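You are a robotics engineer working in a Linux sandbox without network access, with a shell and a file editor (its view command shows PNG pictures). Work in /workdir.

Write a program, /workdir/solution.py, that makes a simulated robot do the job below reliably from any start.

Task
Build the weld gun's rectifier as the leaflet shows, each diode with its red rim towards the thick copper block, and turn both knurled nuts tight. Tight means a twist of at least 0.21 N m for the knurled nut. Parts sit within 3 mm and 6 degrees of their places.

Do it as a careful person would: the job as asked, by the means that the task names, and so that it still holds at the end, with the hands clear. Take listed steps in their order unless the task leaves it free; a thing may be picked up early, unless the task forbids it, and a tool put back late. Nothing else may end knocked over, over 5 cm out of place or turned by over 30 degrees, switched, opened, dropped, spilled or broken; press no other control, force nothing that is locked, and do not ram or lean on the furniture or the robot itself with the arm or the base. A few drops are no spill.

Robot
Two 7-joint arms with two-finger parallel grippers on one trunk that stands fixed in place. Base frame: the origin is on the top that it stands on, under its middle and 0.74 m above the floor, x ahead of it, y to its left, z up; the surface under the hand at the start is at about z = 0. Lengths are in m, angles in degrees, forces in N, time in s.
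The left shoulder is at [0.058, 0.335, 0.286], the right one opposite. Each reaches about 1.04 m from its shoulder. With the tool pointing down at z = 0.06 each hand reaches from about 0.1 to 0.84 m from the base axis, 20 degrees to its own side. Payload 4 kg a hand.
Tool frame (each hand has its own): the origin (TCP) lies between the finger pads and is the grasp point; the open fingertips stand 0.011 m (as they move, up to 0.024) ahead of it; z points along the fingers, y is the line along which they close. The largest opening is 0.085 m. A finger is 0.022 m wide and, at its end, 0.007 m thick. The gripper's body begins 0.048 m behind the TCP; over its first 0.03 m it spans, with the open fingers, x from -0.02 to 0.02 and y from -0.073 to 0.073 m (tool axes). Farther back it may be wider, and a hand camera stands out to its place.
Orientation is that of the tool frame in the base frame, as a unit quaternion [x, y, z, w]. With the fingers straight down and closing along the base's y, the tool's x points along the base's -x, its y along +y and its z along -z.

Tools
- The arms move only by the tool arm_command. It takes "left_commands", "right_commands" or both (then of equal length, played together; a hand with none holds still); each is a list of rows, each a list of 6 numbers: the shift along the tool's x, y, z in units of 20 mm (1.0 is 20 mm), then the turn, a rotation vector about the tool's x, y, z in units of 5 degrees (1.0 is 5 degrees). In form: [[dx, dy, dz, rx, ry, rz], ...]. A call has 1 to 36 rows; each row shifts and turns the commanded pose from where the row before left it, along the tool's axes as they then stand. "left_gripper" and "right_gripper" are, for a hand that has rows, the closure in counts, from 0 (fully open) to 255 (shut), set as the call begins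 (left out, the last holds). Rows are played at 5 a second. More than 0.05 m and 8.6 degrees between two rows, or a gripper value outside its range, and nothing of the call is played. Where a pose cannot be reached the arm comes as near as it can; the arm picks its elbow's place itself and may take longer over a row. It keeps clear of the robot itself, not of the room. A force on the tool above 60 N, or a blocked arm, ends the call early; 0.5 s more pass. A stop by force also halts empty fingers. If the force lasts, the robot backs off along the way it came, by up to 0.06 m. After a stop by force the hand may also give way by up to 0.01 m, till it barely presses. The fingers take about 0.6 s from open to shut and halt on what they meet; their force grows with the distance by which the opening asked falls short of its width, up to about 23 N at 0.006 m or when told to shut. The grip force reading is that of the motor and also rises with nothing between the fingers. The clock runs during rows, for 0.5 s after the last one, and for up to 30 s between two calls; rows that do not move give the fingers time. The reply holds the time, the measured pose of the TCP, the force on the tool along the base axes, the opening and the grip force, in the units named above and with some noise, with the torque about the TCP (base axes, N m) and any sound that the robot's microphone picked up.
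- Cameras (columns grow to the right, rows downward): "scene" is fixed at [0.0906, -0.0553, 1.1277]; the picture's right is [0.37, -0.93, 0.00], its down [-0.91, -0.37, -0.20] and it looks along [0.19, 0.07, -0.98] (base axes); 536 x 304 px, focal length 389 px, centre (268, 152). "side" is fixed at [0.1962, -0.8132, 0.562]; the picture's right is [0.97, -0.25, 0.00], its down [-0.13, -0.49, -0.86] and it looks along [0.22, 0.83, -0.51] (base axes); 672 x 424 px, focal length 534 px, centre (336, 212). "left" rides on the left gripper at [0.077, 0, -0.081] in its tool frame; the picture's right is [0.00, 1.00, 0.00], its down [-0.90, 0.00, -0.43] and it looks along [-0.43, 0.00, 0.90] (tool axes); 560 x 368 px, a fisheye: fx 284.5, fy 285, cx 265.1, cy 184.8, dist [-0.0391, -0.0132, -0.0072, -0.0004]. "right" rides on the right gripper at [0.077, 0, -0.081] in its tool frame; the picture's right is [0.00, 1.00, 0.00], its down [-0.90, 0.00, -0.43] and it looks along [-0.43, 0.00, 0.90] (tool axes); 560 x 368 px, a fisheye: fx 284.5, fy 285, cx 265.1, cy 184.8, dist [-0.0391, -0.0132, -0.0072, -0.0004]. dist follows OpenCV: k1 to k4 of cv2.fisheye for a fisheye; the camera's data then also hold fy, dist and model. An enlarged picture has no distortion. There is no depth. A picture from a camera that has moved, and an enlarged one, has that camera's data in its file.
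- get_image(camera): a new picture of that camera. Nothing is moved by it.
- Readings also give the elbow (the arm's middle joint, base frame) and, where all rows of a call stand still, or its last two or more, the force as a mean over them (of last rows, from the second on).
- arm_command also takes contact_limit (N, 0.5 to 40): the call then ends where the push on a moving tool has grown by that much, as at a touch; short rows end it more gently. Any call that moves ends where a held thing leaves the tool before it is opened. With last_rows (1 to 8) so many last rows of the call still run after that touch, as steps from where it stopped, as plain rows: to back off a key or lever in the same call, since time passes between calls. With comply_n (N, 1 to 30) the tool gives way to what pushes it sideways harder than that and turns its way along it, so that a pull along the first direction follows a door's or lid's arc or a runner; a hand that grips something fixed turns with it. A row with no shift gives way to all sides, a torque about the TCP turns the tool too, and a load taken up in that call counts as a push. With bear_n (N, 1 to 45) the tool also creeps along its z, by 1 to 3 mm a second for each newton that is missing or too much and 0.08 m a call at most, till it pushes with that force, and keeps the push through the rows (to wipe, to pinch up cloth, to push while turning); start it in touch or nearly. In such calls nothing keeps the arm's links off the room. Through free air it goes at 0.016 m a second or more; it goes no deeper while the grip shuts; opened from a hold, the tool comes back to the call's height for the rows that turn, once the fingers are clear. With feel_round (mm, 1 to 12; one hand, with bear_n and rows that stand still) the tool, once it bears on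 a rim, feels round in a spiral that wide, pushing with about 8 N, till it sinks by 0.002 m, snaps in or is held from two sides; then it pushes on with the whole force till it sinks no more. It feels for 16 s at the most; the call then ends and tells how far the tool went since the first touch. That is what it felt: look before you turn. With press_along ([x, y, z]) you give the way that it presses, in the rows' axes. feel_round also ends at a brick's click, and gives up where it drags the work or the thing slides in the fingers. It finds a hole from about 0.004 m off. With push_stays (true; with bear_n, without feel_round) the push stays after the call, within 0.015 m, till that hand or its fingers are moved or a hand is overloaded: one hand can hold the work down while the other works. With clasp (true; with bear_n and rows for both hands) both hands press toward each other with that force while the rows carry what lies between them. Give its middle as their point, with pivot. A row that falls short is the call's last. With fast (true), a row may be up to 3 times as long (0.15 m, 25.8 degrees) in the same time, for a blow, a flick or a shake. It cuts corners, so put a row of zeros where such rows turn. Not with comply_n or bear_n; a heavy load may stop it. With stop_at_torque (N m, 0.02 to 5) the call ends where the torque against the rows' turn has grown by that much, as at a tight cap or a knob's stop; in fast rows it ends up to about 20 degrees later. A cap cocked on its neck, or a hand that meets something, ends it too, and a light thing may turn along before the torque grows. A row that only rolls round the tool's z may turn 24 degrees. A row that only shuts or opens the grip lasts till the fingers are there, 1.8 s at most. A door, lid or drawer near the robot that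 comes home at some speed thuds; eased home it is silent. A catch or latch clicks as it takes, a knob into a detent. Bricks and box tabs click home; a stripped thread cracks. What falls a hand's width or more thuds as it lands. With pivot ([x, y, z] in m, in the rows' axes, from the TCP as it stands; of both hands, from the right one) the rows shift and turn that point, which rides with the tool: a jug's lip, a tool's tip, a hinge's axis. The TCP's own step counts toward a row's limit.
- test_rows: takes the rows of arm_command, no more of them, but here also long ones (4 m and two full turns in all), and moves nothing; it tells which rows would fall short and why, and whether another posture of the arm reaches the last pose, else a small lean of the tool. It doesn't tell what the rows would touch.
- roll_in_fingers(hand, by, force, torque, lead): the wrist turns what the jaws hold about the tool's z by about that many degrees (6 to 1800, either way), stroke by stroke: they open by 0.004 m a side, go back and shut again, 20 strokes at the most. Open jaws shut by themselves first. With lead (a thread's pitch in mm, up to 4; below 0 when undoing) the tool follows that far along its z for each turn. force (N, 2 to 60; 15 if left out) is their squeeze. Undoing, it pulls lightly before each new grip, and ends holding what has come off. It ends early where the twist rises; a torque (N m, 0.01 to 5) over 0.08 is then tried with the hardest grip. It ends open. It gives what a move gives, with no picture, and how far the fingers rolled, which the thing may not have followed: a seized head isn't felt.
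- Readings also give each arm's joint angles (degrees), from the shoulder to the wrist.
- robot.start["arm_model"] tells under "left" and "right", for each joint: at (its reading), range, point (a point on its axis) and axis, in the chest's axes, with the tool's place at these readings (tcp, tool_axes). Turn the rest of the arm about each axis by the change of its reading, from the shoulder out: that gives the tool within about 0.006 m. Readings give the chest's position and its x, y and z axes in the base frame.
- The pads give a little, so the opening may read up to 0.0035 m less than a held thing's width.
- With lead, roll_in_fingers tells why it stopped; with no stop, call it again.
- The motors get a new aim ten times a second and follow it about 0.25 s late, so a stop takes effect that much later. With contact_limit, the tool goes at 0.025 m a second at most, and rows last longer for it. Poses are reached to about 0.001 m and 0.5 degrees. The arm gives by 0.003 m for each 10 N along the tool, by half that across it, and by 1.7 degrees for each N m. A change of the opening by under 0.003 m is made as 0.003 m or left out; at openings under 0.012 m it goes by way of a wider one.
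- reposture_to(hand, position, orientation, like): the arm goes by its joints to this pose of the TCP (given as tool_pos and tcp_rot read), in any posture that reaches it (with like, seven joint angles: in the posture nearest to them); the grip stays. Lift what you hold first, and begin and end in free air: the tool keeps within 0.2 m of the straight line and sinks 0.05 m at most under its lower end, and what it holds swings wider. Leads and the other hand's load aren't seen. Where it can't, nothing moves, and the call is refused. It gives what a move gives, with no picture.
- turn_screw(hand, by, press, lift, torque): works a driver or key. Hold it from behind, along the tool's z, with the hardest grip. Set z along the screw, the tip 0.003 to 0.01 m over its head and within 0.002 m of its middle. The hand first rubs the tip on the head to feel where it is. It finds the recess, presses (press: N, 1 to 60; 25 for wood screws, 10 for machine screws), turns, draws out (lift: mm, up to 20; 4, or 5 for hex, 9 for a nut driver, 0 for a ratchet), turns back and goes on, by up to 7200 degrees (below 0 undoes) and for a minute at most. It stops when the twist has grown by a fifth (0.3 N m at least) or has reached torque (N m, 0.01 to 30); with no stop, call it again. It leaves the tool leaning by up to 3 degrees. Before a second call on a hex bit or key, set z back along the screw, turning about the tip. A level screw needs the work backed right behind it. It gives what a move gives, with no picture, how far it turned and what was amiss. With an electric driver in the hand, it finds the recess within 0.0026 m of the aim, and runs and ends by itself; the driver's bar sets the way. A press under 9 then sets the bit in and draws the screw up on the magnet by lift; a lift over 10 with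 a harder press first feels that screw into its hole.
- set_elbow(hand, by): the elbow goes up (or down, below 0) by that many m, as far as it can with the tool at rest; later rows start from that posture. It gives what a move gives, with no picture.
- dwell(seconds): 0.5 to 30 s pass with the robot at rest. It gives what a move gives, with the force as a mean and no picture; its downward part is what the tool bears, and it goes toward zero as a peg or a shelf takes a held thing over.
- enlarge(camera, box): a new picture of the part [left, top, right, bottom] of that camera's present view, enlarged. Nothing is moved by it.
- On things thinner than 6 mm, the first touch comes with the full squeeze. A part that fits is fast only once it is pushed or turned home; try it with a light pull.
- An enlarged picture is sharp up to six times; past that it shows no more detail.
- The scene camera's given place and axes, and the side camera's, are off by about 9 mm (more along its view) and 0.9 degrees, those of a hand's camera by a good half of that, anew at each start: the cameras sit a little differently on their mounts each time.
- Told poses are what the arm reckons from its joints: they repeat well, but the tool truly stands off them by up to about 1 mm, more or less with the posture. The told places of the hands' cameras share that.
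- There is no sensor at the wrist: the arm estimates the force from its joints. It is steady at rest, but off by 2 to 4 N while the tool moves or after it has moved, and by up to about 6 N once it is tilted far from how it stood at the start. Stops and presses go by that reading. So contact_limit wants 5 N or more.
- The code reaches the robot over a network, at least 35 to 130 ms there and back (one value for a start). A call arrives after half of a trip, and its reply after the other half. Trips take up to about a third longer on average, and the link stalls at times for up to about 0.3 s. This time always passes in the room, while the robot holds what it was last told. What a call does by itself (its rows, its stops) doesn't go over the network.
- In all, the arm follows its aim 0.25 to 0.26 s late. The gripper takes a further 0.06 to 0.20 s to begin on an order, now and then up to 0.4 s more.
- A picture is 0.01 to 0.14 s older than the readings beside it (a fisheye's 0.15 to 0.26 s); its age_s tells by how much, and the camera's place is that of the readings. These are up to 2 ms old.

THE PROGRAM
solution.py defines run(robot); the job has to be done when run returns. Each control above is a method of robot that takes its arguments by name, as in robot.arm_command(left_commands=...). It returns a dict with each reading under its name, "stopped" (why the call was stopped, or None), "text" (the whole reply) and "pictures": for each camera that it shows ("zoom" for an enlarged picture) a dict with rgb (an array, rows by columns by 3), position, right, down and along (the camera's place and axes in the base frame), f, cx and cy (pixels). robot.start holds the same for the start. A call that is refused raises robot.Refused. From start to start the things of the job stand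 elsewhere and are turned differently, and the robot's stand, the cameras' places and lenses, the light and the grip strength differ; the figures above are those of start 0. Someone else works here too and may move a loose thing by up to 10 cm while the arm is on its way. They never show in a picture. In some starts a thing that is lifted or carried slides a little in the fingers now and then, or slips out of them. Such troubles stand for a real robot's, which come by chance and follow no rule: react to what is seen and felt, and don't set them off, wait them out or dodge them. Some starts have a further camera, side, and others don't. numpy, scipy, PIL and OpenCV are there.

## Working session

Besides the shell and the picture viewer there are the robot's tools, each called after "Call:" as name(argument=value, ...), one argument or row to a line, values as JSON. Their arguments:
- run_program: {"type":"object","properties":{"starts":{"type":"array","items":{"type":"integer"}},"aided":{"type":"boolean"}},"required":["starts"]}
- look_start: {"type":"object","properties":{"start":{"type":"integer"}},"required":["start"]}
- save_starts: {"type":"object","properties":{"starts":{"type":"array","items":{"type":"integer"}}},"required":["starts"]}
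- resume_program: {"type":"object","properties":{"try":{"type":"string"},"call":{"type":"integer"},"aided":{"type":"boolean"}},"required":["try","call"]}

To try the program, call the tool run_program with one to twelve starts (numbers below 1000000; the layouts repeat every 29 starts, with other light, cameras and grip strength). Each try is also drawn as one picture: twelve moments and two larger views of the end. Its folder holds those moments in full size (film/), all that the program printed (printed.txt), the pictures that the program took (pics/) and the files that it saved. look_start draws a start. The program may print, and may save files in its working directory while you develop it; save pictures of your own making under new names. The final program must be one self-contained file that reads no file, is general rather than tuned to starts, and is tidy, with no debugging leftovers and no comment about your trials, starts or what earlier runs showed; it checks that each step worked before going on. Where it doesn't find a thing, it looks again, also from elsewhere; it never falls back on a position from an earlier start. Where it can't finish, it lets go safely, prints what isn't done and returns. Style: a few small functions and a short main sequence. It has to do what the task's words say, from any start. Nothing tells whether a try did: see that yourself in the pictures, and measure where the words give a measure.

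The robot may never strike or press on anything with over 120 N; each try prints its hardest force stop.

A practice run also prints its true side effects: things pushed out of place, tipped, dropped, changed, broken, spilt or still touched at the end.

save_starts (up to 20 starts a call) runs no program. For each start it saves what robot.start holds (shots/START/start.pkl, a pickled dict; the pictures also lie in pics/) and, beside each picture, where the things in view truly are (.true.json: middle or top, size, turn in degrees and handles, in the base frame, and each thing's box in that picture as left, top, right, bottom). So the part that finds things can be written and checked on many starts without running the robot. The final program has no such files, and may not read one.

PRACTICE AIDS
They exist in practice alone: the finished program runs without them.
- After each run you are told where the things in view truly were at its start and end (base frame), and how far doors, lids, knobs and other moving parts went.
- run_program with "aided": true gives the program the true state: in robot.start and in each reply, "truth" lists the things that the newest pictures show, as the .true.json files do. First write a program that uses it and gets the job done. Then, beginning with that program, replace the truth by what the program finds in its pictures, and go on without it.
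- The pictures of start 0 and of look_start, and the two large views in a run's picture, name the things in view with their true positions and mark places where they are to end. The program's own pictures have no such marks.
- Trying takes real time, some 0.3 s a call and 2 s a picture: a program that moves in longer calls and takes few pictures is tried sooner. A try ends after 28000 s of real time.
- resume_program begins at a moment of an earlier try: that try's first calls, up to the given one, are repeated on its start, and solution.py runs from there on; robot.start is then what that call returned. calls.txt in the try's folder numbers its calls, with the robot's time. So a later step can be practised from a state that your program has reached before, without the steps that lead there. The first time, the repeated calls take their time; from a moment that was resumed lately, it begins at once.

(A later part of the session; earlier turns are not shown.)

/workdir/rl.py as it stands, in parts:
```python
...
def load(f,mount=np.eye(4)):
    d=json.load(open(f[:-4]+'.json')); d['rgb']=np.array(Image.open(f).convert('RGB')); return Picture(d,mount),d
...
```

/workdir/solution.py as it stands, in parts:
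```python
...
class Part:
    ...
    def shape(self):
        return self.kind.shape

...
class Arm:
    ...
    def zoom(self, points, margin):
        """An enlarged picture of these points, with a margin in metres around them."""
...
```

View /workdir/tmp/rims.png

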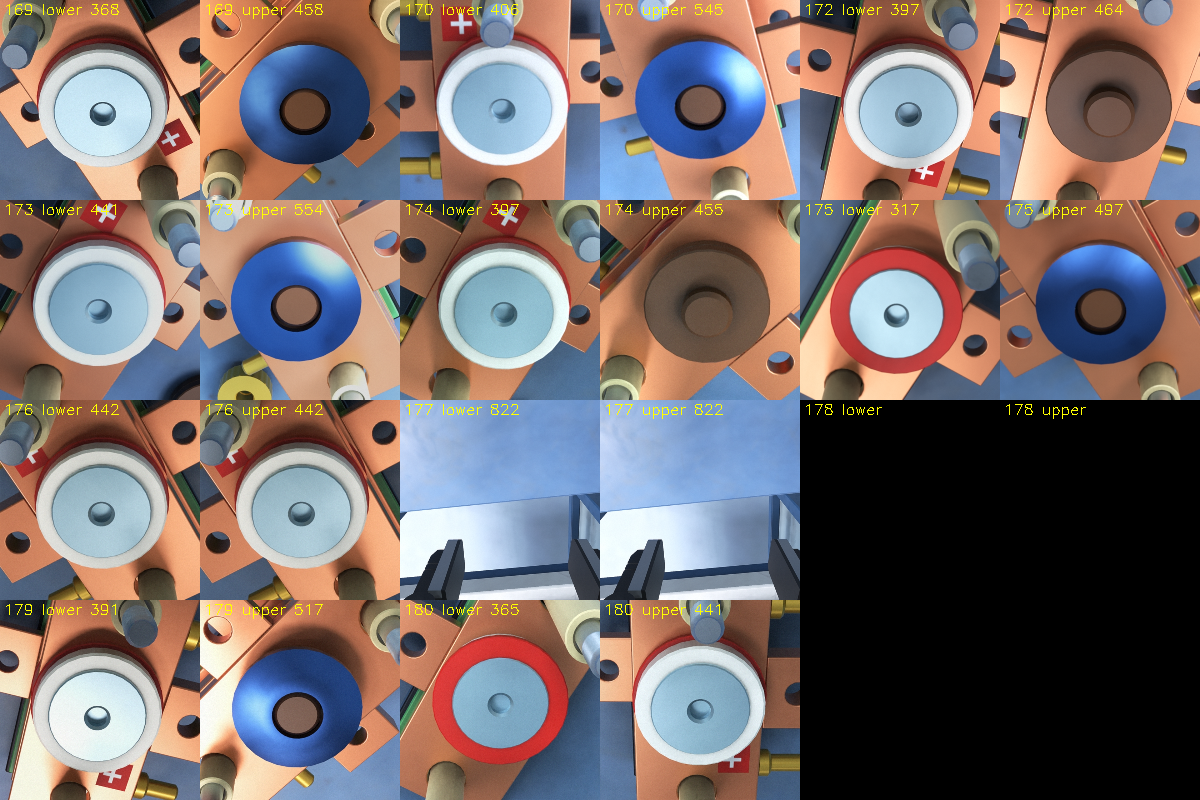

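View /workdir/runs/034_start171/film.png

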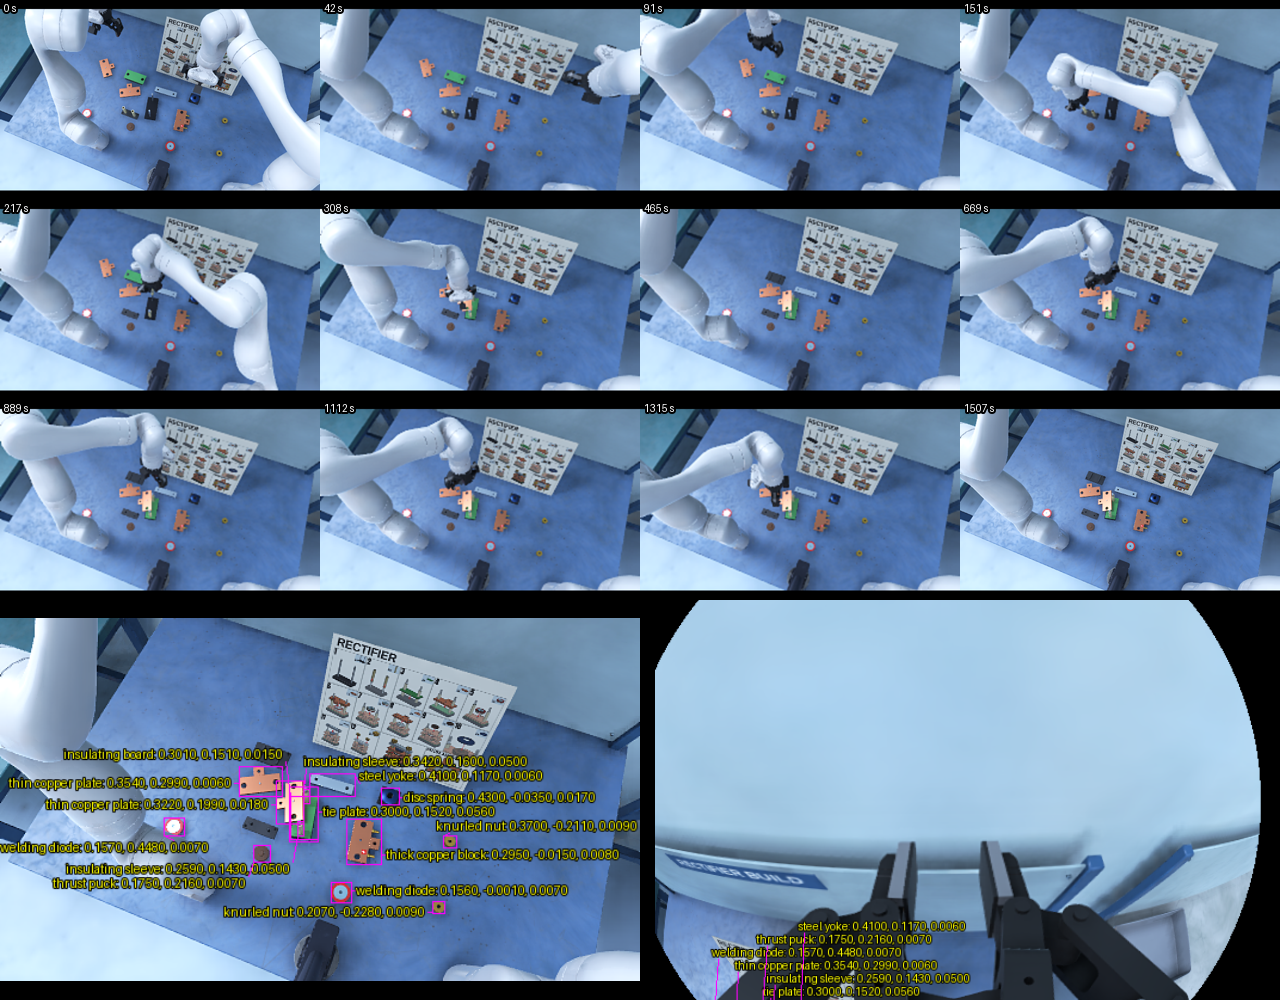

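View /workdir/runs/034_start177/film.png

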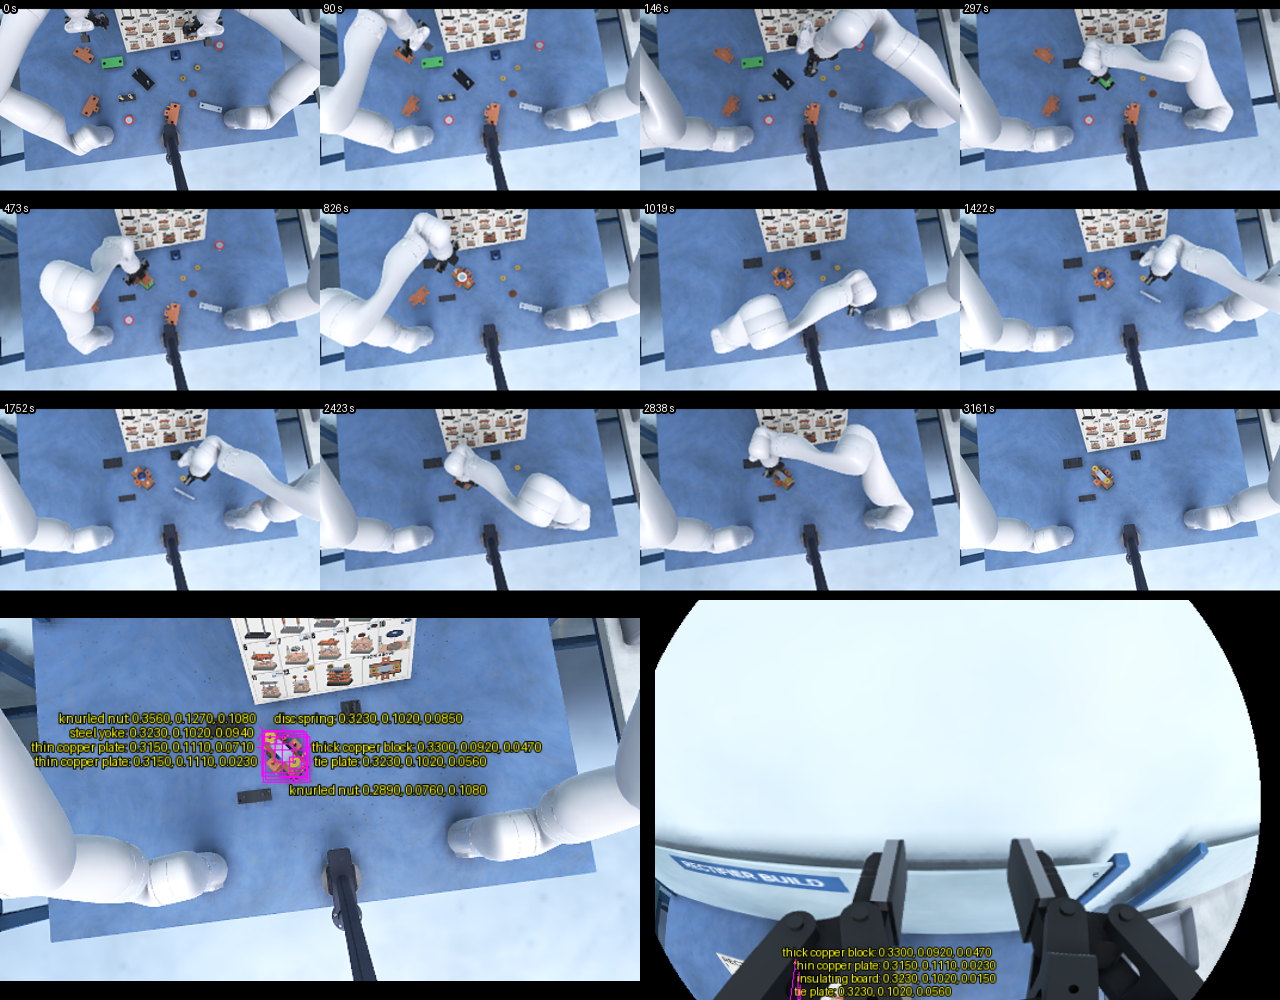

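```bash
cd /workdir && cmp solution.py tmp/final034.py && echo same && wc -l solution.py && python3 -m py_compile solution.py && echo compiles && grep -nE "open\(|pickle|np\.load|imwrite|\.save\(|truth" solution.py | head; cat tmp/rims.py; ls; ls -d */034* 2>/dev/null | head -20
```

```text
same
2018 solution.py
compiles
import glob,json,numpy as np,cv2
END={169:(.272,-.023),170:(.221,-.244),172:(.633,-.107),173:(.657,-.159),174:(.231,.072),175:(.217,.002),176:(.178,-.014),177:(.323,.102),178:(.281,.066),179:(.345,.048),180:(.238,-.147)}
tiles=[]
for s,xy in END.items():
    fs=sorted(glob.glob('runs/034_start%d/pics/*zoom.json'%s),key=lambda f:int(f.split('/')[-1].split('_')[0])); pair=[]
    for h in (.0315,.0575):
        best=None
        for f in fs:
            d=json.load(open(f)); o=np.array(d['position'])
            if not .2<o[2]<.27: continue
            im=cv2.imread(f[:-5]+'.png'); H,W=im.shape[:2]
            p=np.array([*xy,h])-o; c=np.array([p@d['right'],p@d['down'],p@d['along']])
            u=c[:2]/c[2]*d['f']+[d['cx'],d['cy']]; mm=c[2]/d['f']*1000
            if np.linalg.norm(u-[W/2,H/2])*mm<9 and max(W,H)*mm<95: best=(f,im)
        t=cv2.resize(best[1],(200,200)) if best else np.zeros((200,200,3),np.uint8)
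        cv2.putText(t,'%d %s %s'%(s,'lower' if h<.04 else 'upper',best[0].split('/')[-1][:-10] if best else ''),(3,14),0,.5,(0,255,255),1); pair.append(t)
    tiles.append(np.hstack(pair))
tiles.append(tiles[0]*0)
cv2.imwrite('tmp/rims.png',np.vstack([np.hstack(tiles[i:i+3]) for i in range(0,12,3)]))
__pycache__
base.py
build.sh
dbg.py
dbg_end.py
dbg_res.py
dims.py
dims2.py
dims3.py
dtest.py
e1.py
e2.py
e3.py
e4.py
e5.py
e6.py
ebase.py
final.py
ins.py
leaf.py
lg.sh
lib0.py
mont.py
off.py
pics
plotlay.py
resume.py
rl.py
runs
shots
solution.py
src
start0
stats.py
sub.py
t1.py
t2.py
t3.py
t4.py
t5.py
t6.py
tmp
tr.py
runs/034_start169
runs/034_start170
runs/034_start171
runs/034_start172
runs/034_start173
runs/034_start174
runs/034_start175
runs/034_start176
runs/034_start177
runs/034_start178
runs/034_start179
runs/034_start180
```

```bash
cd /workdir && for s in 175 177 178; do echo == $s; ls runs/034_start$s; ls runs/034_start$s/film; cat runs/034_start$s/printed.txt | cut -c1-200 | tail -30; ls runs/034_start$s/pics/*.png | wc -l; done; grep -n "^def " solution.py | sed -n 1,200p | cut -c1-110
```

```text
== 175
calls.txt
film
film.png
pics
printed.txt
solution.py
00_0s.png
01_55s.png
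02_102s.png
03_169s.png
04_267s.png
05_419s.png
06_587s.png
07_813s.png
08_1018s.png
09_1254s.png
10_1479s.png
11_1776s.png
223
== 177
calls.txt
film
film.png
pics
printed.txt
solution.py
00_0s.png
01_90s.png
02_146s.png
03_297s.png
04_473s.png
05_826s.png
06_1019s.png
07_1422s.png
08_1752s.png
09_2423s.png
10_2838s.png
11_3161s.png
396
== 178
calls.txt
film
film.png
pics
printed.txt
solution.py
00_0s.png
01_60s.png
02_107s.png
03_172s.png
04_272s.png
05_386s.png
06_597s.png
07_775s.png
08_969s.png
09_1203s.png
10_1417s.png
11_1667s.png
237
23:def shift(x=0.0, y=0.0, z=0.0):
29:def turn(x=0.0, y=0.0, z=0.0):
35:def inverse(frame):
39:def moved(frame, points):
43:def twist(six):
47:def six_of(frame):
51:def first(items):
55:def unit(v):
59:def wrap(angle):
63:def bearing(v):
67:def yaw_of(frame):
71:def tilt_of(frame):
75:def lean_of(tool):
79:def apart(a, b):
84:def flat(x, y, yaw=0.0, z=0.0):
88:def levelled(frame, z):
92:def raised(frame, by):
96:def aimed(start, end):
102:def tool_frame(point, yaw, lean=0.0):
109:def box(x0, x1, y0, y1, z0, z1):
113:def disc(width, z0, z1, x=0.0, y=0.0):
118:def outward(outline):
123:def prism_planes(outline, z0, z1):
128:def rim_edges(outline, z, side, hole=False):
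137:def prism_edges(outline, z0, z1):
144:def solid(prisms, rims=(), rims_below=()):
154:def joined(*pieces):
221:def ring(width, z):
226:def dots(xs, ys, zs):
230:def border(x, y, z):
262:def copper(name, count, thick, nozzles):
346:def leaflet_marks(margin):
446:def sample(image, pixels):
450:def tones(rgb):
456:def alikeness(tone, colour):
462:def bench_tone(picture):
470:def resemblance(pictures, marks, pose, offsets=np.zeros((1, 3))):
480:def scan(pictures, marks, pose, span, turns, steps=15):
491:def hidden(picture, points, screens):
501:def visible_edges(picture, shape, pose, screens, outline_only=False):
518:def nearest_edges(picture, pixels, normals, reach):
531:def edge_misses(picture, shape, start, change, reach):
545:def refine(pictures, shape, pose, slack, searches=(2.5, 1.5, 1.0, 0.6, 0.4, 0.4)):
563:def clearest(picture, shape, point, span):
574:def looks_right(pictures, kind, pose, either_face=True):
599:def fingertips(opening):
605:def hand_shape(opening_mm):
616:def posture(side, tool):
628:def reaches(side, tool, joints=6):
633:def linkage(side, angles):
641:def line(start, end, step=0.04):
799:def gap(shape, frame, obstacles):
810:def hand_of(arm):
814:def links_of(side, elbow, tool):
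819:def body_of(arm):
825:def parked_body(side):
830:def clearance(side, tool, opening, obstacles, load=None):
842:def sweep(arm, start, end):
855:def overhead(side, tool, height):
865:def curve(start, end, bulge, extra_turn):
874:def curves(side, start, end):
881:def low_routes(arm, goal, room):
897:def routes(arm, goal, room):
914:def best_route(arm, goal):
931:def go(arm, goal):
945:def is_parked(arm):
949:def is_wound_up(arm):
955:def park(arm):
970:def travel(arm, goal):
992:def lookout(arm, x, y, z, yaw, lean):
997:def look_out(arm, place):
1002:def find_leaflet(cell):
1016:def is_on_bench(picture, kind, point):
1022:def candidates(picture, kind, z):
1036:def marks_in_view(picture, part, riders, screens):
1046:def nudged(pose, slack):
1052:def close_up(arm, points, margin, parts):
1061:def examine(arm, part, span, slack, changes=()):
1087:def overlaps(part, others):
1091:def missing(cell, kinds):
1095:def spot_parts(arm, picture, kinds, slack=ON_BENCH):
1111:def survey(cell, kinds=KINDS):
1121:def move_part(cell, part, pose):
1128:def locate(arm, part, span, slack=ON_BENCH):
1144:def locate_studs(arm):
1158:def calibration_views(arm, part):
1171:def fit_mount(arm, part, sightings):
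1190:def calibrate_on(arm, part):
1202:def calibrate(arm):
1224:def views_of(arm, point):
1241:def outshines(picture):
1248:def colour_map(cell, picture, kind):
1256:def overlap(picture, image, points):
1265:def climb(pictures, maps, points, poses, sizes):
1280:def skin(shape):
1286:def colour_fits(pictures, maps, kind, point):
1302:def bench_poses(pictures, kind, point):
1310:def stack_poses(cell, kind):
1317:def colour_share(picture, image, points):
1324:def fit_anyhow(cell, pictures, kind, point):
1341:def inspect(cell, kind, point, looks=2):
1358:def patches(cell, picture, kind):
1371:def by_nearness(cell, pose):
1376:def search(cell, kind):
1408:def imagine(thing, **changes):
1418:def grasps(part, lean):
1430:def alike(kind, pose):
1436:def lift_of(cell, part):
1442:def merit(arm, part, tools):
1454:def best_pick(arm, part, grasp):
1462:def best_place(arm, part, grasp, place):
1470:def handicap(arm):
1475:def choose_pick(cell, parts, usable, then):
1487:def base_is_served(cell):
1496:def direct_pick(cell, parts):
1503:def free_spots(cell, part):
1513:def attitude(part, grasp, wanted, pitch):
1523:def resting_place(arm, part, grasp, pitch):
1537:def relay_pick(cell, parts):
1547:def rough_picks(cell, part):
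1561:def ways_out(cell, part, yaws):
1574:def is_free(arm, tools, opening, obstacles):
1579:def plan_slide(cell, part, suits):
1593:def plan_drag(cell, part):
1610:def lose(cell, part):
1619:def check_hold(arm):
1636:def grip(arm, part, grasp):
1653:def take(pick):
1671:def pick_up(pick):
1679:def lower(arm, pose):
1686:def let_go(arm):
1694:def put_aside(arm):
1711:def slide_part(part, pick, tools):
1724:def drag_part(arm, tools):
1734:def bring_out(cell, part, suits):
1752:def line_up(arm, step):
1772:def sink(arm, pose, depth):
1788:def seat(arm, step):
1807:def is_in_place(cell, step, pose):
1816:def sits(arm, part, step):
1823:def run_down(arm):
1833:def twist_nut(arm, start, torque):
1842:def leave(arm, step):
1854:def deliver(arm):
1868:def tighten(cell, nut):
1883:def fetch(cell):
1901:def get_clear(arm):
1915:def view_base(cell):
1926:def check_stack(cell):
1946:def prepare(cell):
1956:def advance(cell):
1975:def progress(cell):
1979:def reach_stage(cell, stage):
1996:def withdraw(cell):
2009:def run(robot):
```

```bash
cd /workdir && sed -n '/^def run/,$p' solution.py; head -c 2500 runs/034_start178/calls.txt
```

```text
def run_down(arm):
    """Spins the nut between the fingers, a quarter turn at a time, till it meets the yoke."""
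    way = (arm.tool @ arm.hold)[2, 3] - NUT_SEAT
    start, stopped = raised(arm.tool, 3 * MM - way), None
    for _ in range(3 + int(max(way, 0) / MM / PITCH * 4)):
        if 'torque' not in str(stopped):
            stopped = arm.cell.call('roll_in_fingers', hand=arm.side, by=90, torque=0.3, lead=PITCH)
            arm.follow(sweep(arm, arm.tool, start) + [start])


def twist_nut(arm, start, torque):
    """One slow stroke with the hardest grip. Returns whether the nut stood that torque before the fingers slipped."""
    arm.jaws(0)
    stopped = arm.gripping and arm.slide(arm.tool @ turn(z=80), 0.01, rest=0, stop_at_torque=torque)
    arm.jaws(NUT.gape)
    arm.follow(sweep(arm, arm.tool, start) + [start])
    return 'torque' in str(stopped)


def leave(arm, step):
    """Lets the load go at its place and looks whether it sits."""
    part = arm.load
    let_go(arm)
    arm.slide(raised(arm.tool, max(0.0, 0.15 - arm.tool[2, 3])))
    part.pose = levelled(part.pose, NUT_SEAT if part.kind is NUT else step.place[2, 3])
    if not sits(arm, part, step):
        lose(arm.cell, part)
        raise Trouble(f'the {part.kind.name} does not sit in its place')
    part.step = step


def deliver(arm):
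    """Builds the load in if it is held well for that, else puts it down for a better grip."""
    cell, part, grasp = arm.cell, arm.load, inverse(arm.hold)
    step, leeway = cell.step, 3 if part.kind is NUT else 12
    if (cell.in_doubt or part.kind is not step.kind or abs(lean_of(grasp)) > part.kind.lean + leeway
            or best_place(arm, part, grasp, cell.place_of(step))[0] < LEAST_ROOM):
        put_aside(arm)
        return
    seat(arm, step)
    if part.kind is NUT:
        run_down(arm)
    leave(arm, step)


def tighten(cell, nut):
    """Twists a nut tight, now that both are on, and looks whether it is down on the yoke."""
    pick = choose_pick(cell, [nut], lambda _, grasp: abs(lean_of(grasp)) < NUT.lean, lambda _: AMPLE_ROOM)
    if pick is None:
        cell.shunned = []
        raise Trouble('a nut cannot be reached')
    take(pick)
    run_down(pick.arm)
    start = pick.arm.tool
    stood = [twist_nut(pick.arm, start, FULL_TWIST) for _ in range(STROKES)]
    stood = any(stood) or any(twist_nut(pick.arm, start, torque) for torque in LESSER_TWISTS)
    leave(pick.arm, nut.step)
    nut.tight = stood and nut.pose[2, 3] < NUT_SEAT + 2.5 * MM


def fetch(cell):
    """Picks up a part for the step, a fallen one first, or else makes that possible."""
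    parts = [part for part in cell.parts if part.counts_as(cell.step.kind) and not part.step]
    parts = [part for part in parts if part.fallen] or parts
    if not parts:
        raise Trouble(f'the {cell.step.kind.name} was not found')
    if not cell.stack and not base_is_served(cell):
        bring_out(cell, cell.base, lambda: base_is_served(cell))
    elif pick := direct_pick(cell, parts) or relay_pick(cell, parts):
        pick_up(pick)
    elif cell.shunned:
        cell.shunned = []
    else:
        bring_out(cell, parts[0], lambda: relay_pick(cell, parts[:1]))


# ---------------------------------------------------------------- after a mishap

def get_clear(arm):
    """Notes a lost load, and takes the hand out of the way."""
    if arm.load and not arm.gripping:
        gape = arm.load.kind.gape
        lose(arm.cell, arm.load)
        arm.jaws(gape)
    if arm.load:
        arm.load.pose = arm.tool @ arm.hold
        arm.slide(raised(arm.tool, max(0.0, lift_of(arm.cell, arm.load) + SAG)), 0.008)
    elif arm.tool[2, 3] < 0.15:
        arm.slide(arm.tool @ shift(z=-0.04), 0.012)
        arm.slide(raised(arm.tool, max(0.0, 0.15 - arm.tool[2, 3])))


def view_base(cell):
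    """Measures the tie plate from above. Returns the arm that did."""
    for arm in by_nearness(cell, cell.base.pose):
        for view in views_of(arm, raised(cell.base.pose, 0.07)[:3, 3]):
            with suppress(Trouble):
                travel(arm, view)
                if locate(arm, cell.base, 12 * MM) or locate(arm, cell.base, 110 * MM):
                    return arm
    raise Trouble('the tie plate is not where it was')


def check_stack(cell):
    """A part may have fallen into its place, or have knocked the topmost one off its pin."""
    arm, step = view_base(cell), cell.step
    for part in cell.parts:
        if step and not part.step and part.kind is step.kind and is_in_place(cell, step, part.pose):
            part.step, part.pose = step, levelled(part.pose, part.pose[2, 3])
    for top in cell.stack[-1:]:
        loose = cell.things(cell.base, *cell.stack)
        covered = any(gap(top.shape, raised(top.pose, up), loose) < 0 for up in (0.01, 0.03, 0.05, 0.07))
        if top.kind in ON_A_PIN and not covered and not sits(arm, top, top.step):
            lose(cell, top)
            raise Trouble(f'the {top.kind.name} has left its place')
    cell.in_doubt = False


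# ---------------------------------------------------------------- the job

PATIENCE, TIME_LIMIT = 30, 6000


def prepare(cell):
    for arm in cell.arms:
        arm.slide(overhead(arm.side, arm.tool, 0.36))
    find_leaflet(cell)
    for arm in cell.arms[::-1]:
        calibrate(arm)
    cell.parts, cell.stands = [], []
    survey(cell)


def advance(cell):
    """Does the next thing that the job needs."""
    holder = next((arm for arm in cell.arms if arm.load), None)
    if holder:
        deliver(holder)
        return
    survey(cell, [BASE])
    if missing(cell, [BASE]):
        raise Trouble('the tie plate was not found')
    if cell.step and missing(cell, [cell.step.kind]):
        search(cell, cell.step.kind)
    if cell.in_doubt:
        check_stack(cell)
    if cell.step:
        fetch(cell)
    else:
        tighten(cell, next(nut for nut in cell.stack[-2:] if not nut.tight))


def progress(cell):
    return len(cell.stack) + sum(part.tight for part in cell.parts)


def reach_stage(cell, stage):
    """Works on, getting over mishaps, until the job has come that far."""
    cell.shunned, reason = [], 'the work makes no headway'
    for _ in range(PATIENCE):
        if progress(cell) >= stage:
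            return
        if cell.readings['t'] > TIME_LIMIT:
            break
        try:
            advance(cell)
        except Trouble as trouble:
            cell.in_doubt, reason = True, trouble
            for arm in cell.arms:
                get_clear(arm)
    raise Trouble(reason)


def withdraw(cell):
    """Puts down what is still held and takes both hands away."""
    for arm in cell.arms:
        with suppress(Trouble):
            if arm.load and arm.gripping:
                put_aside(arm)
        with suppress(Trouble):
            if arm.load:
                arm.feel(raised(arm.tool, -arm.tool[2, 3]), 4 * MM)
                let_go(arm)
            park(arm)


def run(robot):
    cell = Cell(robot)
    try:
        prepare(cell)
        for stage in range(1, len(STEPS) + NUT.count + 1):
            reach_stage(cell, stage)
    except Trouble as trouble:
        left = [step.kind.name for step in STEPS if all(part.step is not step for part in cell.parts)]
        print(f'Not done: {", ".join([*left, "tightening both nuts"])}; {trouble}.')
    withdraw(cell)
1 1.2 s arm_command
2 2.6 s arm_command
3 9.5 s arm_command
4 12.3 s reposture_to
5 19.0 s arm_command
6 19.1 s get_image
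7 22.0 s arm_command
8 22.1 s get_image
9 25.4 s arm_command
10 29.2 s arm_command
11 29.4 s get_image
12 32.2 s arm_command
13 32.4 s get_image
14 36.6 s arm_command
15 36.7 s get_image
16 37.1 s enlarge
17 38.2 s enlarge
18 39.2 s enlarge
19 39.6 s enlarge
20 40.1 s enlarge
21 40.3 s enlarge
22 40.5 s enlarge
23 40.9 s enlarge
24 41.3 s enlarge
25 41.6 s enlarge
26 41.9 s enlarge
27 42.3 s enlarge
28 42.6 s enlarge
29 45.9 s arm_command
30 46.0 s enlarge
31 51.7 s arm_command
32 51.8 s enlarge
33 54.2 s arm_command
34 54.3 s enlarge
35 60.0 s arm_command
36 60.1 s enlarge
37 65.7 s arm_command
38 67.6 s set_elbow
39 67.7 s enlarge
40 70.1 s arm_command
41 70.2 s enlarge
42 75.4 s arm_command
43 75.6 s enlarge
44 78.4 s arm_command
45 78.6 s enlarge
46 84.7 s arm_command
47 89.2 s arm_command
48 89.3 s enlarge
49 94.2 s arm_command
50 94.3 s enlarge
51 96.4 s arm_command
52 96.5 s enlarge
53 101.5 s arm_command
54 101.6 s enlarge
55 106.8 s arm_command
56 106.9 s enlarge
57 109.0 s arm_command
58 109.1 s enlarge
59 114.2 s arm_command
60 114.4 s enlarge
61 117.0 s arm_command
62 117.1 s enlarge
63 120.4 s arm_command
64 120.5 s get_image
65 120.7 s enlarge
66 121.7 s enlarge
67 122.0 s enlarge
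68 123.0 s enlarge
69 123.2 s enlarge
70 123.5 s enlarge
71 123.8 s enlarge
72 124.1 s enlarge
73 124.5 s enlarge
74 124.7 s enlarge
75 125.0 s enlarge
76 125.4 s enlarge
77 125.7 s enlarge
78 125.9 s enlarge
79 126.2 s enlarge
80 126.4 s enlarge
81 126.7 s enlarge
82 126.9 s enlarge
83 127.1 s enlarge
84 130.1 s arm_command
85 130.2 s get_image
86 130.8 s enlarge
87 134.3 s arm_command
88 138.1 s arm_command
89 138.2 s get_image
90 138.5 s enlarge
91 138.8 s enlarge
92 139.6 s enlarge
93 140.1 s enlarge
94 140.4 s enlarge
95 140.7 s enlarge
96 141.0 s enlarge
97 141.2 s enlarge
98 141.5 s enlarge
99 144.5 s arm_command
100 144.6 s get_image
101 148.3 s arm_command
102 148.5 s get_image
103 148.7 s enlarge
104 149.1 s enlarge
105 149.9 s enlarge
106 150.4 s enlarge
107 150.6 s enlarge
108 150.8 s enlarge
109 151.1 s enlarge
110 154.8 s arm_command
111 154.9 s get_image
112 155.2 s enlarge
113 156.0 s enlarge
114 156.3 s enlarge
115 161.4 s arm_command
116 161.6 s get_image
117 165.6 s arm_command
118 165.8 s get_image
119 169.9 s arm_command
120 172.1 s reposture_to
121 175.8 s arm_command
122 175.9 s get_image
123 176.6 s enlarge
124 181.0 s arm
```

```bash
cd /workdir && cat > tmp/rims2.py <<'E'
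import glob,json,sys,numpy as np,cv2
END={169:(.272,-.023),170:(.221,-.244),172:(.633,-.107),173:(.657,-.159),174:(.231,.072),175:(.217,.002),176:(.178,-.014),177:(.323,.102),178:(.281,.066),179:(.345,.048),180:(.238,-.147)}
T=130
def strip(s):
    xy=END[s]; out=[]
    fs=sorted(glob.glob('runs/034_start%d/pics/*zoom.json'%s),key=lambda f:int(f.split('/')[-1].split('_')[0]))
    for f in fs:
        d=json.load(open(f)); o=np.array(d['position'])
        if not .12<o[2]<.30: continue
        im=cv2.imread(f[:-5]+'.png'); H,W=im.shape[:2]
        best=None
        for h in (.03,.045,.06):
            p=np.array([*xy,h])-o; c=np.array([p@d['right'],p@d['down'],p@d['along']])
            u=c[:2]/c[2]*d['f']+[d['cx'],d['cy']]; mm=c[2]/d['f']*1000
            e=np.linalg.norm(u-[W/2,H/2])*mm
            if best is None or e<best[0]: best=(e,max(W,H)*mm)
        if best[0]<12 and best[1]<130:
            t=cv2.resize(im,(T,T),interpolation=cv2.INTER_AREA)
            cv2.putText(t,'%d:%s'%(s,f.split('/')[-1].split('_')[0]),(2,12),0,.42,(0,255,255),1); out.append(t)
    return out
for name,group in (('a',[169,170,172,173]),('b',[174,175,176,177]),('c',[178,179,180])):
    rows=[]
    for s in group:
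        t=strip(s); print(s,len(t))
        t+= [np.zeros((T,T,3),np.uint8)]*(-len(t)%12)
        rows+=[np.hstack(t[i:i+12]) for i in range(0,len(t),12)]
    cv2.imwrite('tmp/rims_%s.png'%name,np.vstack(rows))
E
python3 tmp/rims2.py; sed -n 240,345p solution.py
```

```text
169 12
170 23
172 14
173 17
174 12
175 11
176 6
177 20
178 8
179 10
180 13
    width: float        # between the fingers, which close along the part's y
    grip: tuple         # the middle of what the fingers hold
    tips: float = 2.0   # height of the fingertips over the part's underside
    yaws: tuple = (0,)  # the turns of the hand with which it can be held, besides those that its period gives
    period: int = 0     # the turn after which it looks the same; 0 for round parts
    faces: tuple = ()   # marks that tell its top from its underside
    signs: tuple = ()   # marks that tell it, on the bench, from a part of much the same outline
    lean: float = 20    # how far the hand may lean when it builds the part in
    lift: float = 0.03  # how far it has to rise to be free, in m
    spare: float = 14   # how much wider the fingers open
    pitches: tuple = (0, 65, 70, 180)  # it is set down level, else tipped so that it tilts over level, else on its back

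    @property
    def gape(self):
        return min(self.width + self.spare, 85) * MM

    @property
    def over(self):
        """The frame of the part turned over."""
        return shift(z=self.shape.height) @ turn(y=180)


def copper(name, count, thick, nozzles):
    prisms = [box(-54, 54, -24, 24, 0, thick), box(-14, 14, 24, 48, 0, thick), disc(6, thick, thick + 4)]
    prisms += [box(x - 3.5, x + 3.5, 24, 42, 3, 9) for x in (-30, 30) if nozzles]
    shape = solid(prisms, [(16, thick, 42), (16, thick, -42), (9.3, thick, 0, 36)],
                  [(16, 0, 42), (16, 0, -42), (9.3, 0, 0, 36)])
    marks = (('copper', border(50, 20, thick), True), ('copper', border(60, 30, thick / 2), False),
             ('copper', dots((-10, 10), (29, 36, 43), [thick]), True),
             ('brass', dots((-30, 30), (30, 34, 38), [6]), nozzles))
    faces = (('plain', np.vstack([ring(4, thick + 4), ring(16, thick)]), False),
             ('plain', np.vstack([ring(4, 0), ring(16, 0)]), True))
    signs = (*(('brass', dots((-30, 30), (29, 32, 35, 38), [z]), nozzles) for z in (3, 9)),
             *(('bench', dots((-10, 10), (29, 36, 43), [z]), False) for z in (0, thick)))
    return Kind(name, count, shape, marks, width=72, grip=(0, 12, thick / 2), yaws=(0, 180), period=360, faces=faces,
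                signs=signs)


STUD_X, STUD_TOP, SLEEVE_TOP = 42, 111, 87.5
STUDS = [disc(*size, x) for x in (-STUD_X, STUD_X) for size in ((8, 12, STUD_TOP - 1), (6, STUD_TOP - 1, STUD_TOP))]
STUD_END = solid([disc(8, -11, -2.5), disc(6, -2.5, 0)], [(6, 0)])
STUD_TIP = Shape(STUD_END.planes, STUD_END.hulls, STUD_END.edges[STUD_END.face_a[:, 2] >= 0])
TIP_PLACES = dots((-STUD_X, STUD_X), [0], [112])
BASE = Kind('tie plate', 1, solid([box(-58, 58, -28, 28, 0, 12), *STUDS]),
            (('black', border(53, 23, 12), True), ('black', border(65, 35, 6), False)),
            width=8, grip=(STUD_X, 0, 85), tips=70, yaws=(90, 270), period=180, lift=0.012)
SLEEVE = Kind('sleeve', 2, solid([disc(14, 0, 75)], [(9, 75)], [(9, 0)]),
              (('cream', dots([0], [0], range(8, 70, 6)), True), ('cream', ring(30, 75), False),
               ('cream', ring(11.5, 75), True)), width=14, grip=(0, 0, 59), tips=45, lean=56, lift=0.048,
              pitches=(0, 90))
BOARD = Kind('insulating board', 1,
             solid([box(-56, 56, -26, 26, 0, 4)], [(16, 4, 42), (16, 4, -42)], [(16, 0, 42), (16, 0, -42)]),
             (('green', border(52, 22, 4), True), ('green', border(62, 32, 2), False)),
             width=52, grip=(0, 0, 2), tips=-1, period=180, lift=0.02)
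PLATE = copper('thin copper plate', 2, 8, nozzles=False)
BLOCK = copper('thick copper block', 1, 12, nozzles=True)
DIODE_SHAPE = solid([disc(33.8, 0, 2.3), disc(45, 2.3, 10.2), disc(48, 10.2, 13), disc(33.8, 13, 14)],
                    [(9, 14)], [(9, 0)])
DIODE = Kind('diode', 2, DIODE_SHAPE,
             (('red', ring(41, 13), True), ('red', ring(60, 8), False), ('pale', ring(20, 14), True)),
             width=48, grip=(0, 0, 7), faces=(('red', ring(40, 13), True), ('red', ring(39, 2), False)))
TURNED_DIODE = Kind('turned diode', 2, joined((DIODE_SHAPE, DIODE.over)),
                    (('pale', ring(39, 12), True), ('pale', ring(60, 8), False), ('red', ring(39, 12), False)),
                    width=45, grip=(0, 0, 9), tips=6, faces=(('red', ring(39, 12), False), ('red', ring(40, 1), True)))
PUCK = Kind('thrust puck', 1, solid([disc(40, 0, 9.5), disc(13.5, 9.5, 14)], (), [(9, 0)]),
            (('brown', ring(32, 10), True), ('brown', ring(54, 5), False), ('brown', ring(8, 14), True)),
            width=40, grip=(0, 0, 5))
SPRING = Kind('disc spring', 1, solid([disc(44, 0, 2.5), disc(17, 2.5, 6)], (), [(17, 3.5)]),
              (('blue', ring(32, 4), True), ('blue', ring(54, 0), False)),
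              width=44, grip=(0, 0, 1.5), tips=-2, lift=0.02)
YOKE = Kind('yoke', 1,
            solid([box(-58, 58, -14, 14, 0, 12)], [(10, 12, 42), (10, 12, -42)], [(10, 0, 42), (10, 0, -42)]),
            (('pale', border(54, 10, 12), True), ('pale', border(65, 21, 6), False)),
            width=28, grip=(0, 0, 6), period=180)
NUT = Kind('knurled nut', 2, solid([disc(17, 0, 6), disc(28, 6, 17)], [(10.3, 17)], [(10.3, 0)]),
           (('brass', ring(20, 17), True), ('brass', ring(42, 10), False)), width=28, grip=(0, 0, 11), tips=4, lean=2)
KINDS = (BASE, BLOCK, PLATE, BOARD, DIODE, YOKE, PUCK, SPRING, NUT, SLEEVE)

# What a part counts as when it lies on its other face.
TURNED_OVER = {DIODE: TURNED_DIODE, TURNED_DIODE: DIODE, SLEEVE: SLEEVE, BOARD: BOARD, YOKE: YOKE}

# The leaflet's steps: each part, its place on the tie plate, and the height at which it meets what guides it there.
# A nut's place is where its thread begins.
Step = namedtuple('Step', 'kind place gate')
STEPS = [Step(kind, flat(x * MM, 0, yaw, z * MM), gate * MM) for kind, x, yaw, z, gate in (
    (SLEEVE, -STUD_X, 0, 12.5, STUD_TOP), (SLEEVE, STUD_X, 0, 12.5, STUD_TOP), (BOARD, 0, 0, 12.5, SLEEVE_TOP),
    (PLATE, 0, 0, 16.5, SLEEVE_TOP), (DIODE, 0, 0, 24.5, 28.5), (BLOCK, 0, 180, 38.5, SLEEVE_TOP),
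    (TURNED_DIODE, 0, 0, 50.5, 54.5), (PLATE, 0, 0, 64.5, SLEEVE_TOP), (PUCK, 0, 0, 72.5, 76.5), (SPRING, 0, 0, 82, 86),
    (YOKE, 0, 0, 88, STUD_TOP), (NUT, -STUD_X, 0, 106.3, STUD_TOP), (NUT, STUD_X, 0, 106.3, STUD_TOP))]
NUT_SEAT, PITCH = 100 * MM, 1.25

# The wrist's torque reads high while it turns, so more is asked for than the nuts need. The lesser twists prove a nut
# tight where the fingers slip before the full one. All are in N m.
STROKES, FULL_TWIST, LESSER_TWISTS = 7, 0.4, (0.35, 0.33, 0.31, 0.3, 0.29, 0.28, 0.27, 0.26, 0.25)

# What the sleeves, the board and the spring are laid out on: its height and its shape.
STANDS = {SLEEVE: (6, solid([box(-19, 19, -19, 19, 0, 7), disc(8, 7, 40)])),
          BOARD: (14, solid([box(-54, 54, -28, 28, 0, 6), box(-34, 34, -20, 20, 6, 14)])),
          SPRING: (14, solid([box(-26, 26, -26, 26, 0, 8), disc(40, 8, 14)]))}

# The leaflet's frame lies under the middle of its lower edge, with x pointing behind it.
LEAFLET = solid([(np.array([[0, 0], [195, 0], [147, 268]]) * MM, -212 * MM, 212 * MM)])
LEAFLET_UPRIGHT = turn(x=90)
WALL = solid([box(155, 1000, -1000, 1000, 0, 450)])
```

View /workdir/tmp/rims_a.png

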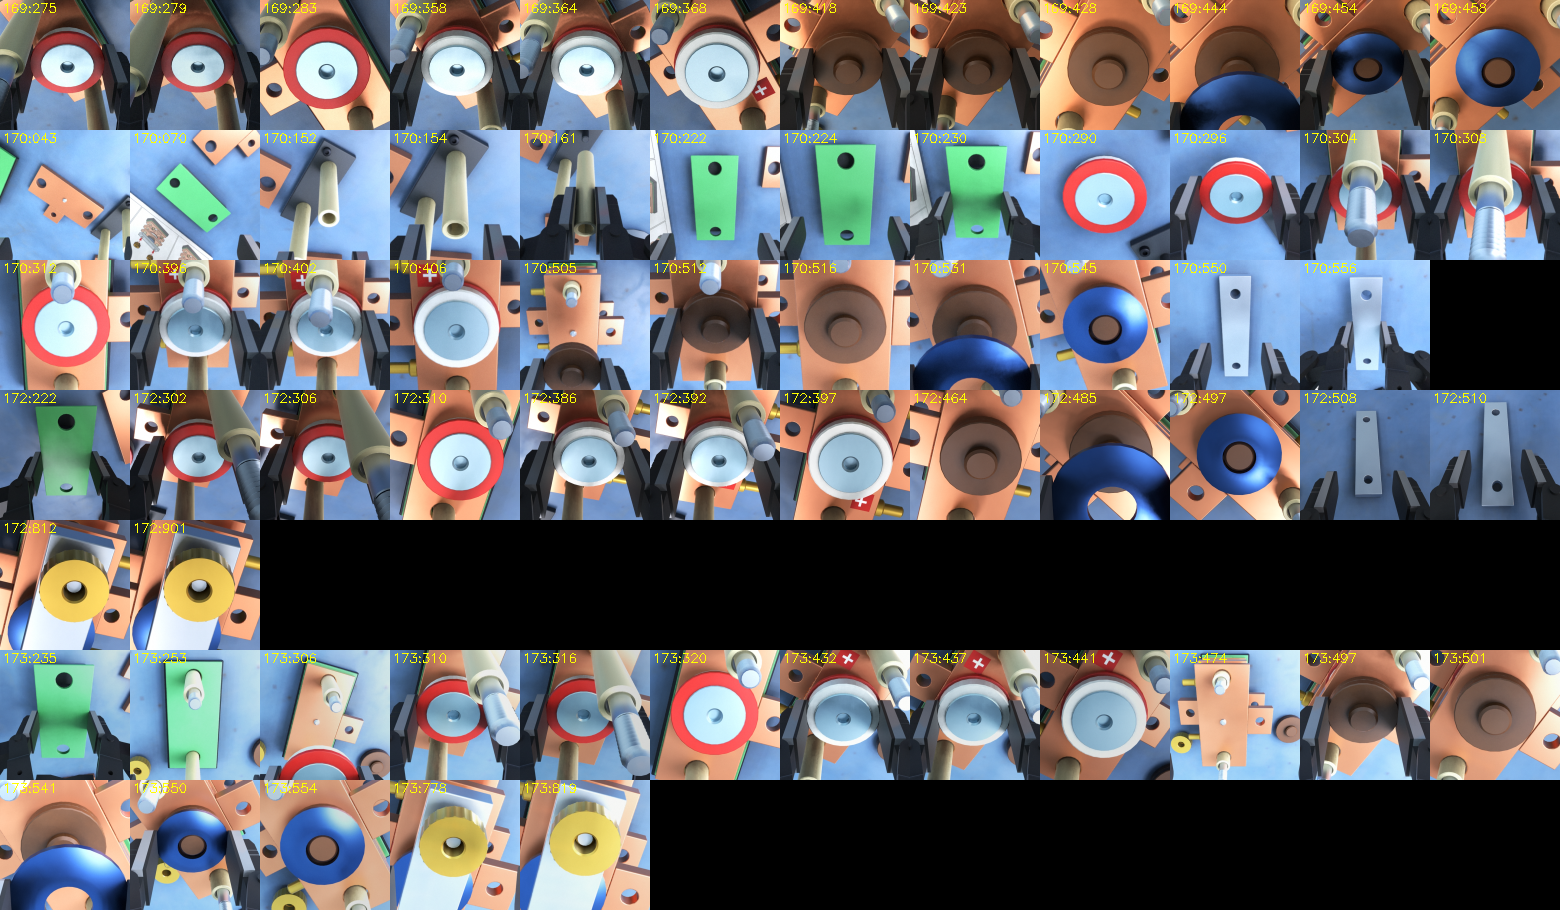

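View /workdir/tmp/rims_b.png

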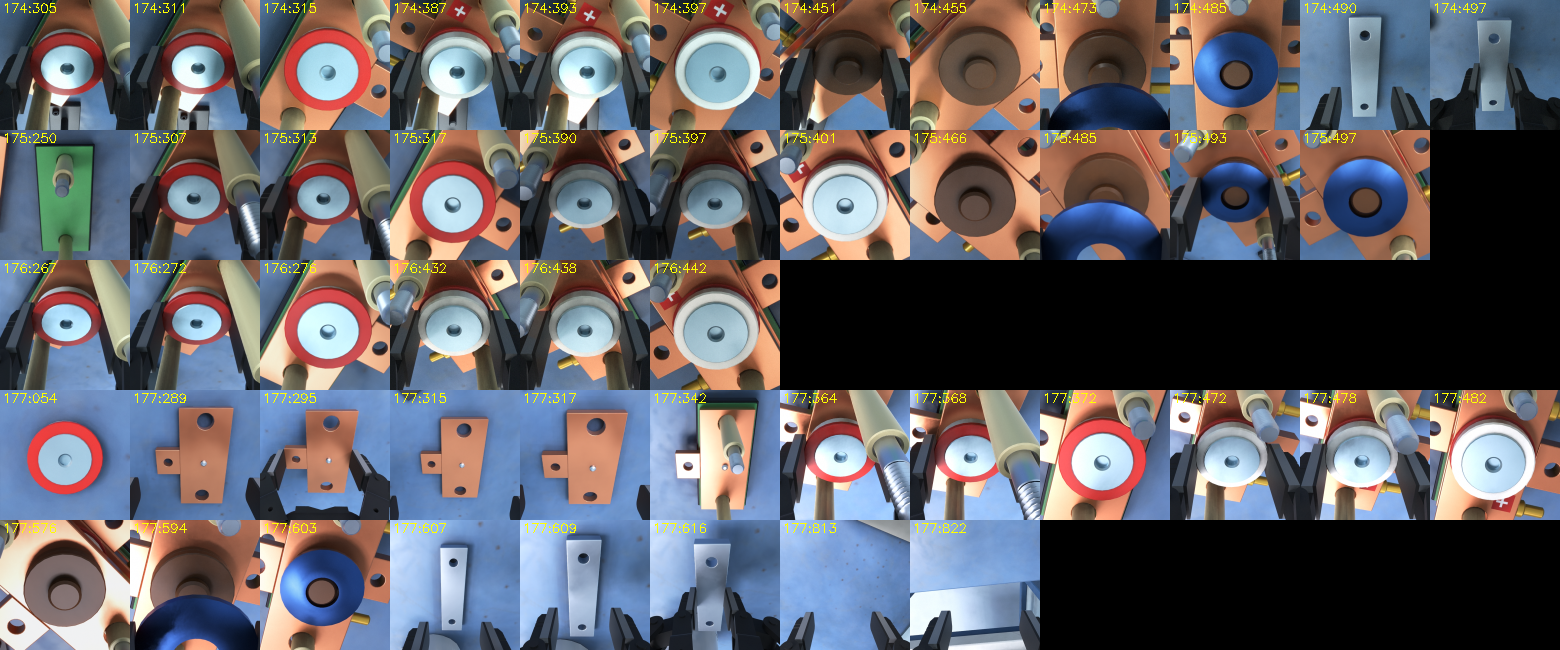

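View /workdir/tmp/rims_c.png

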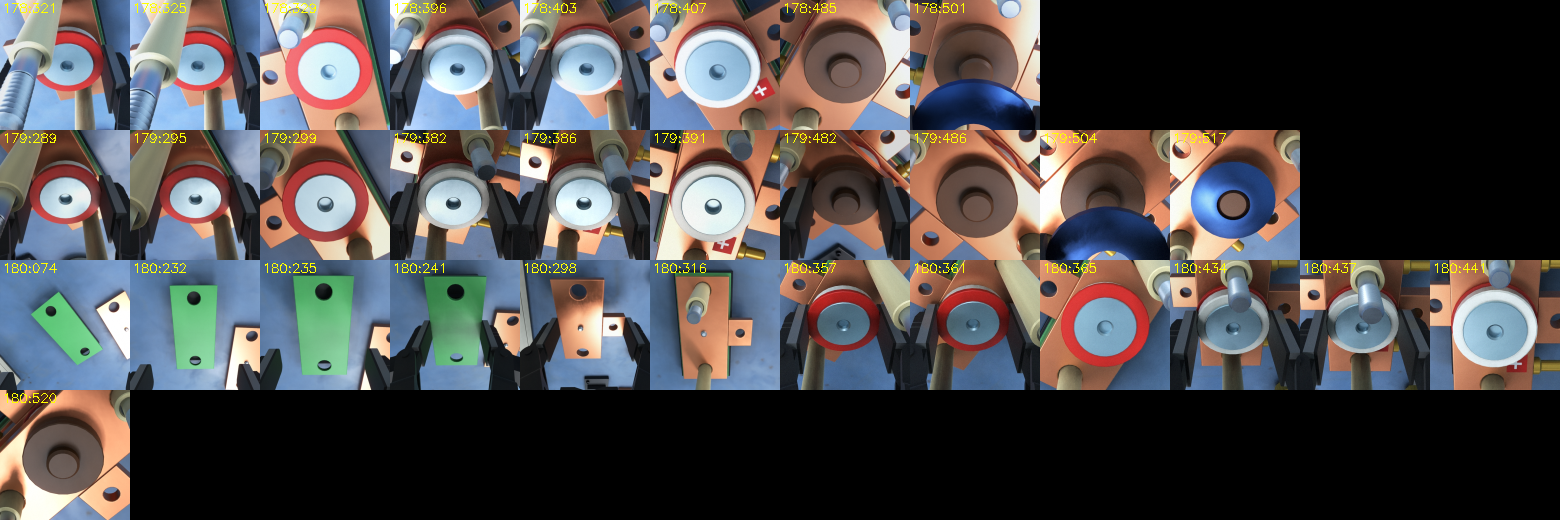

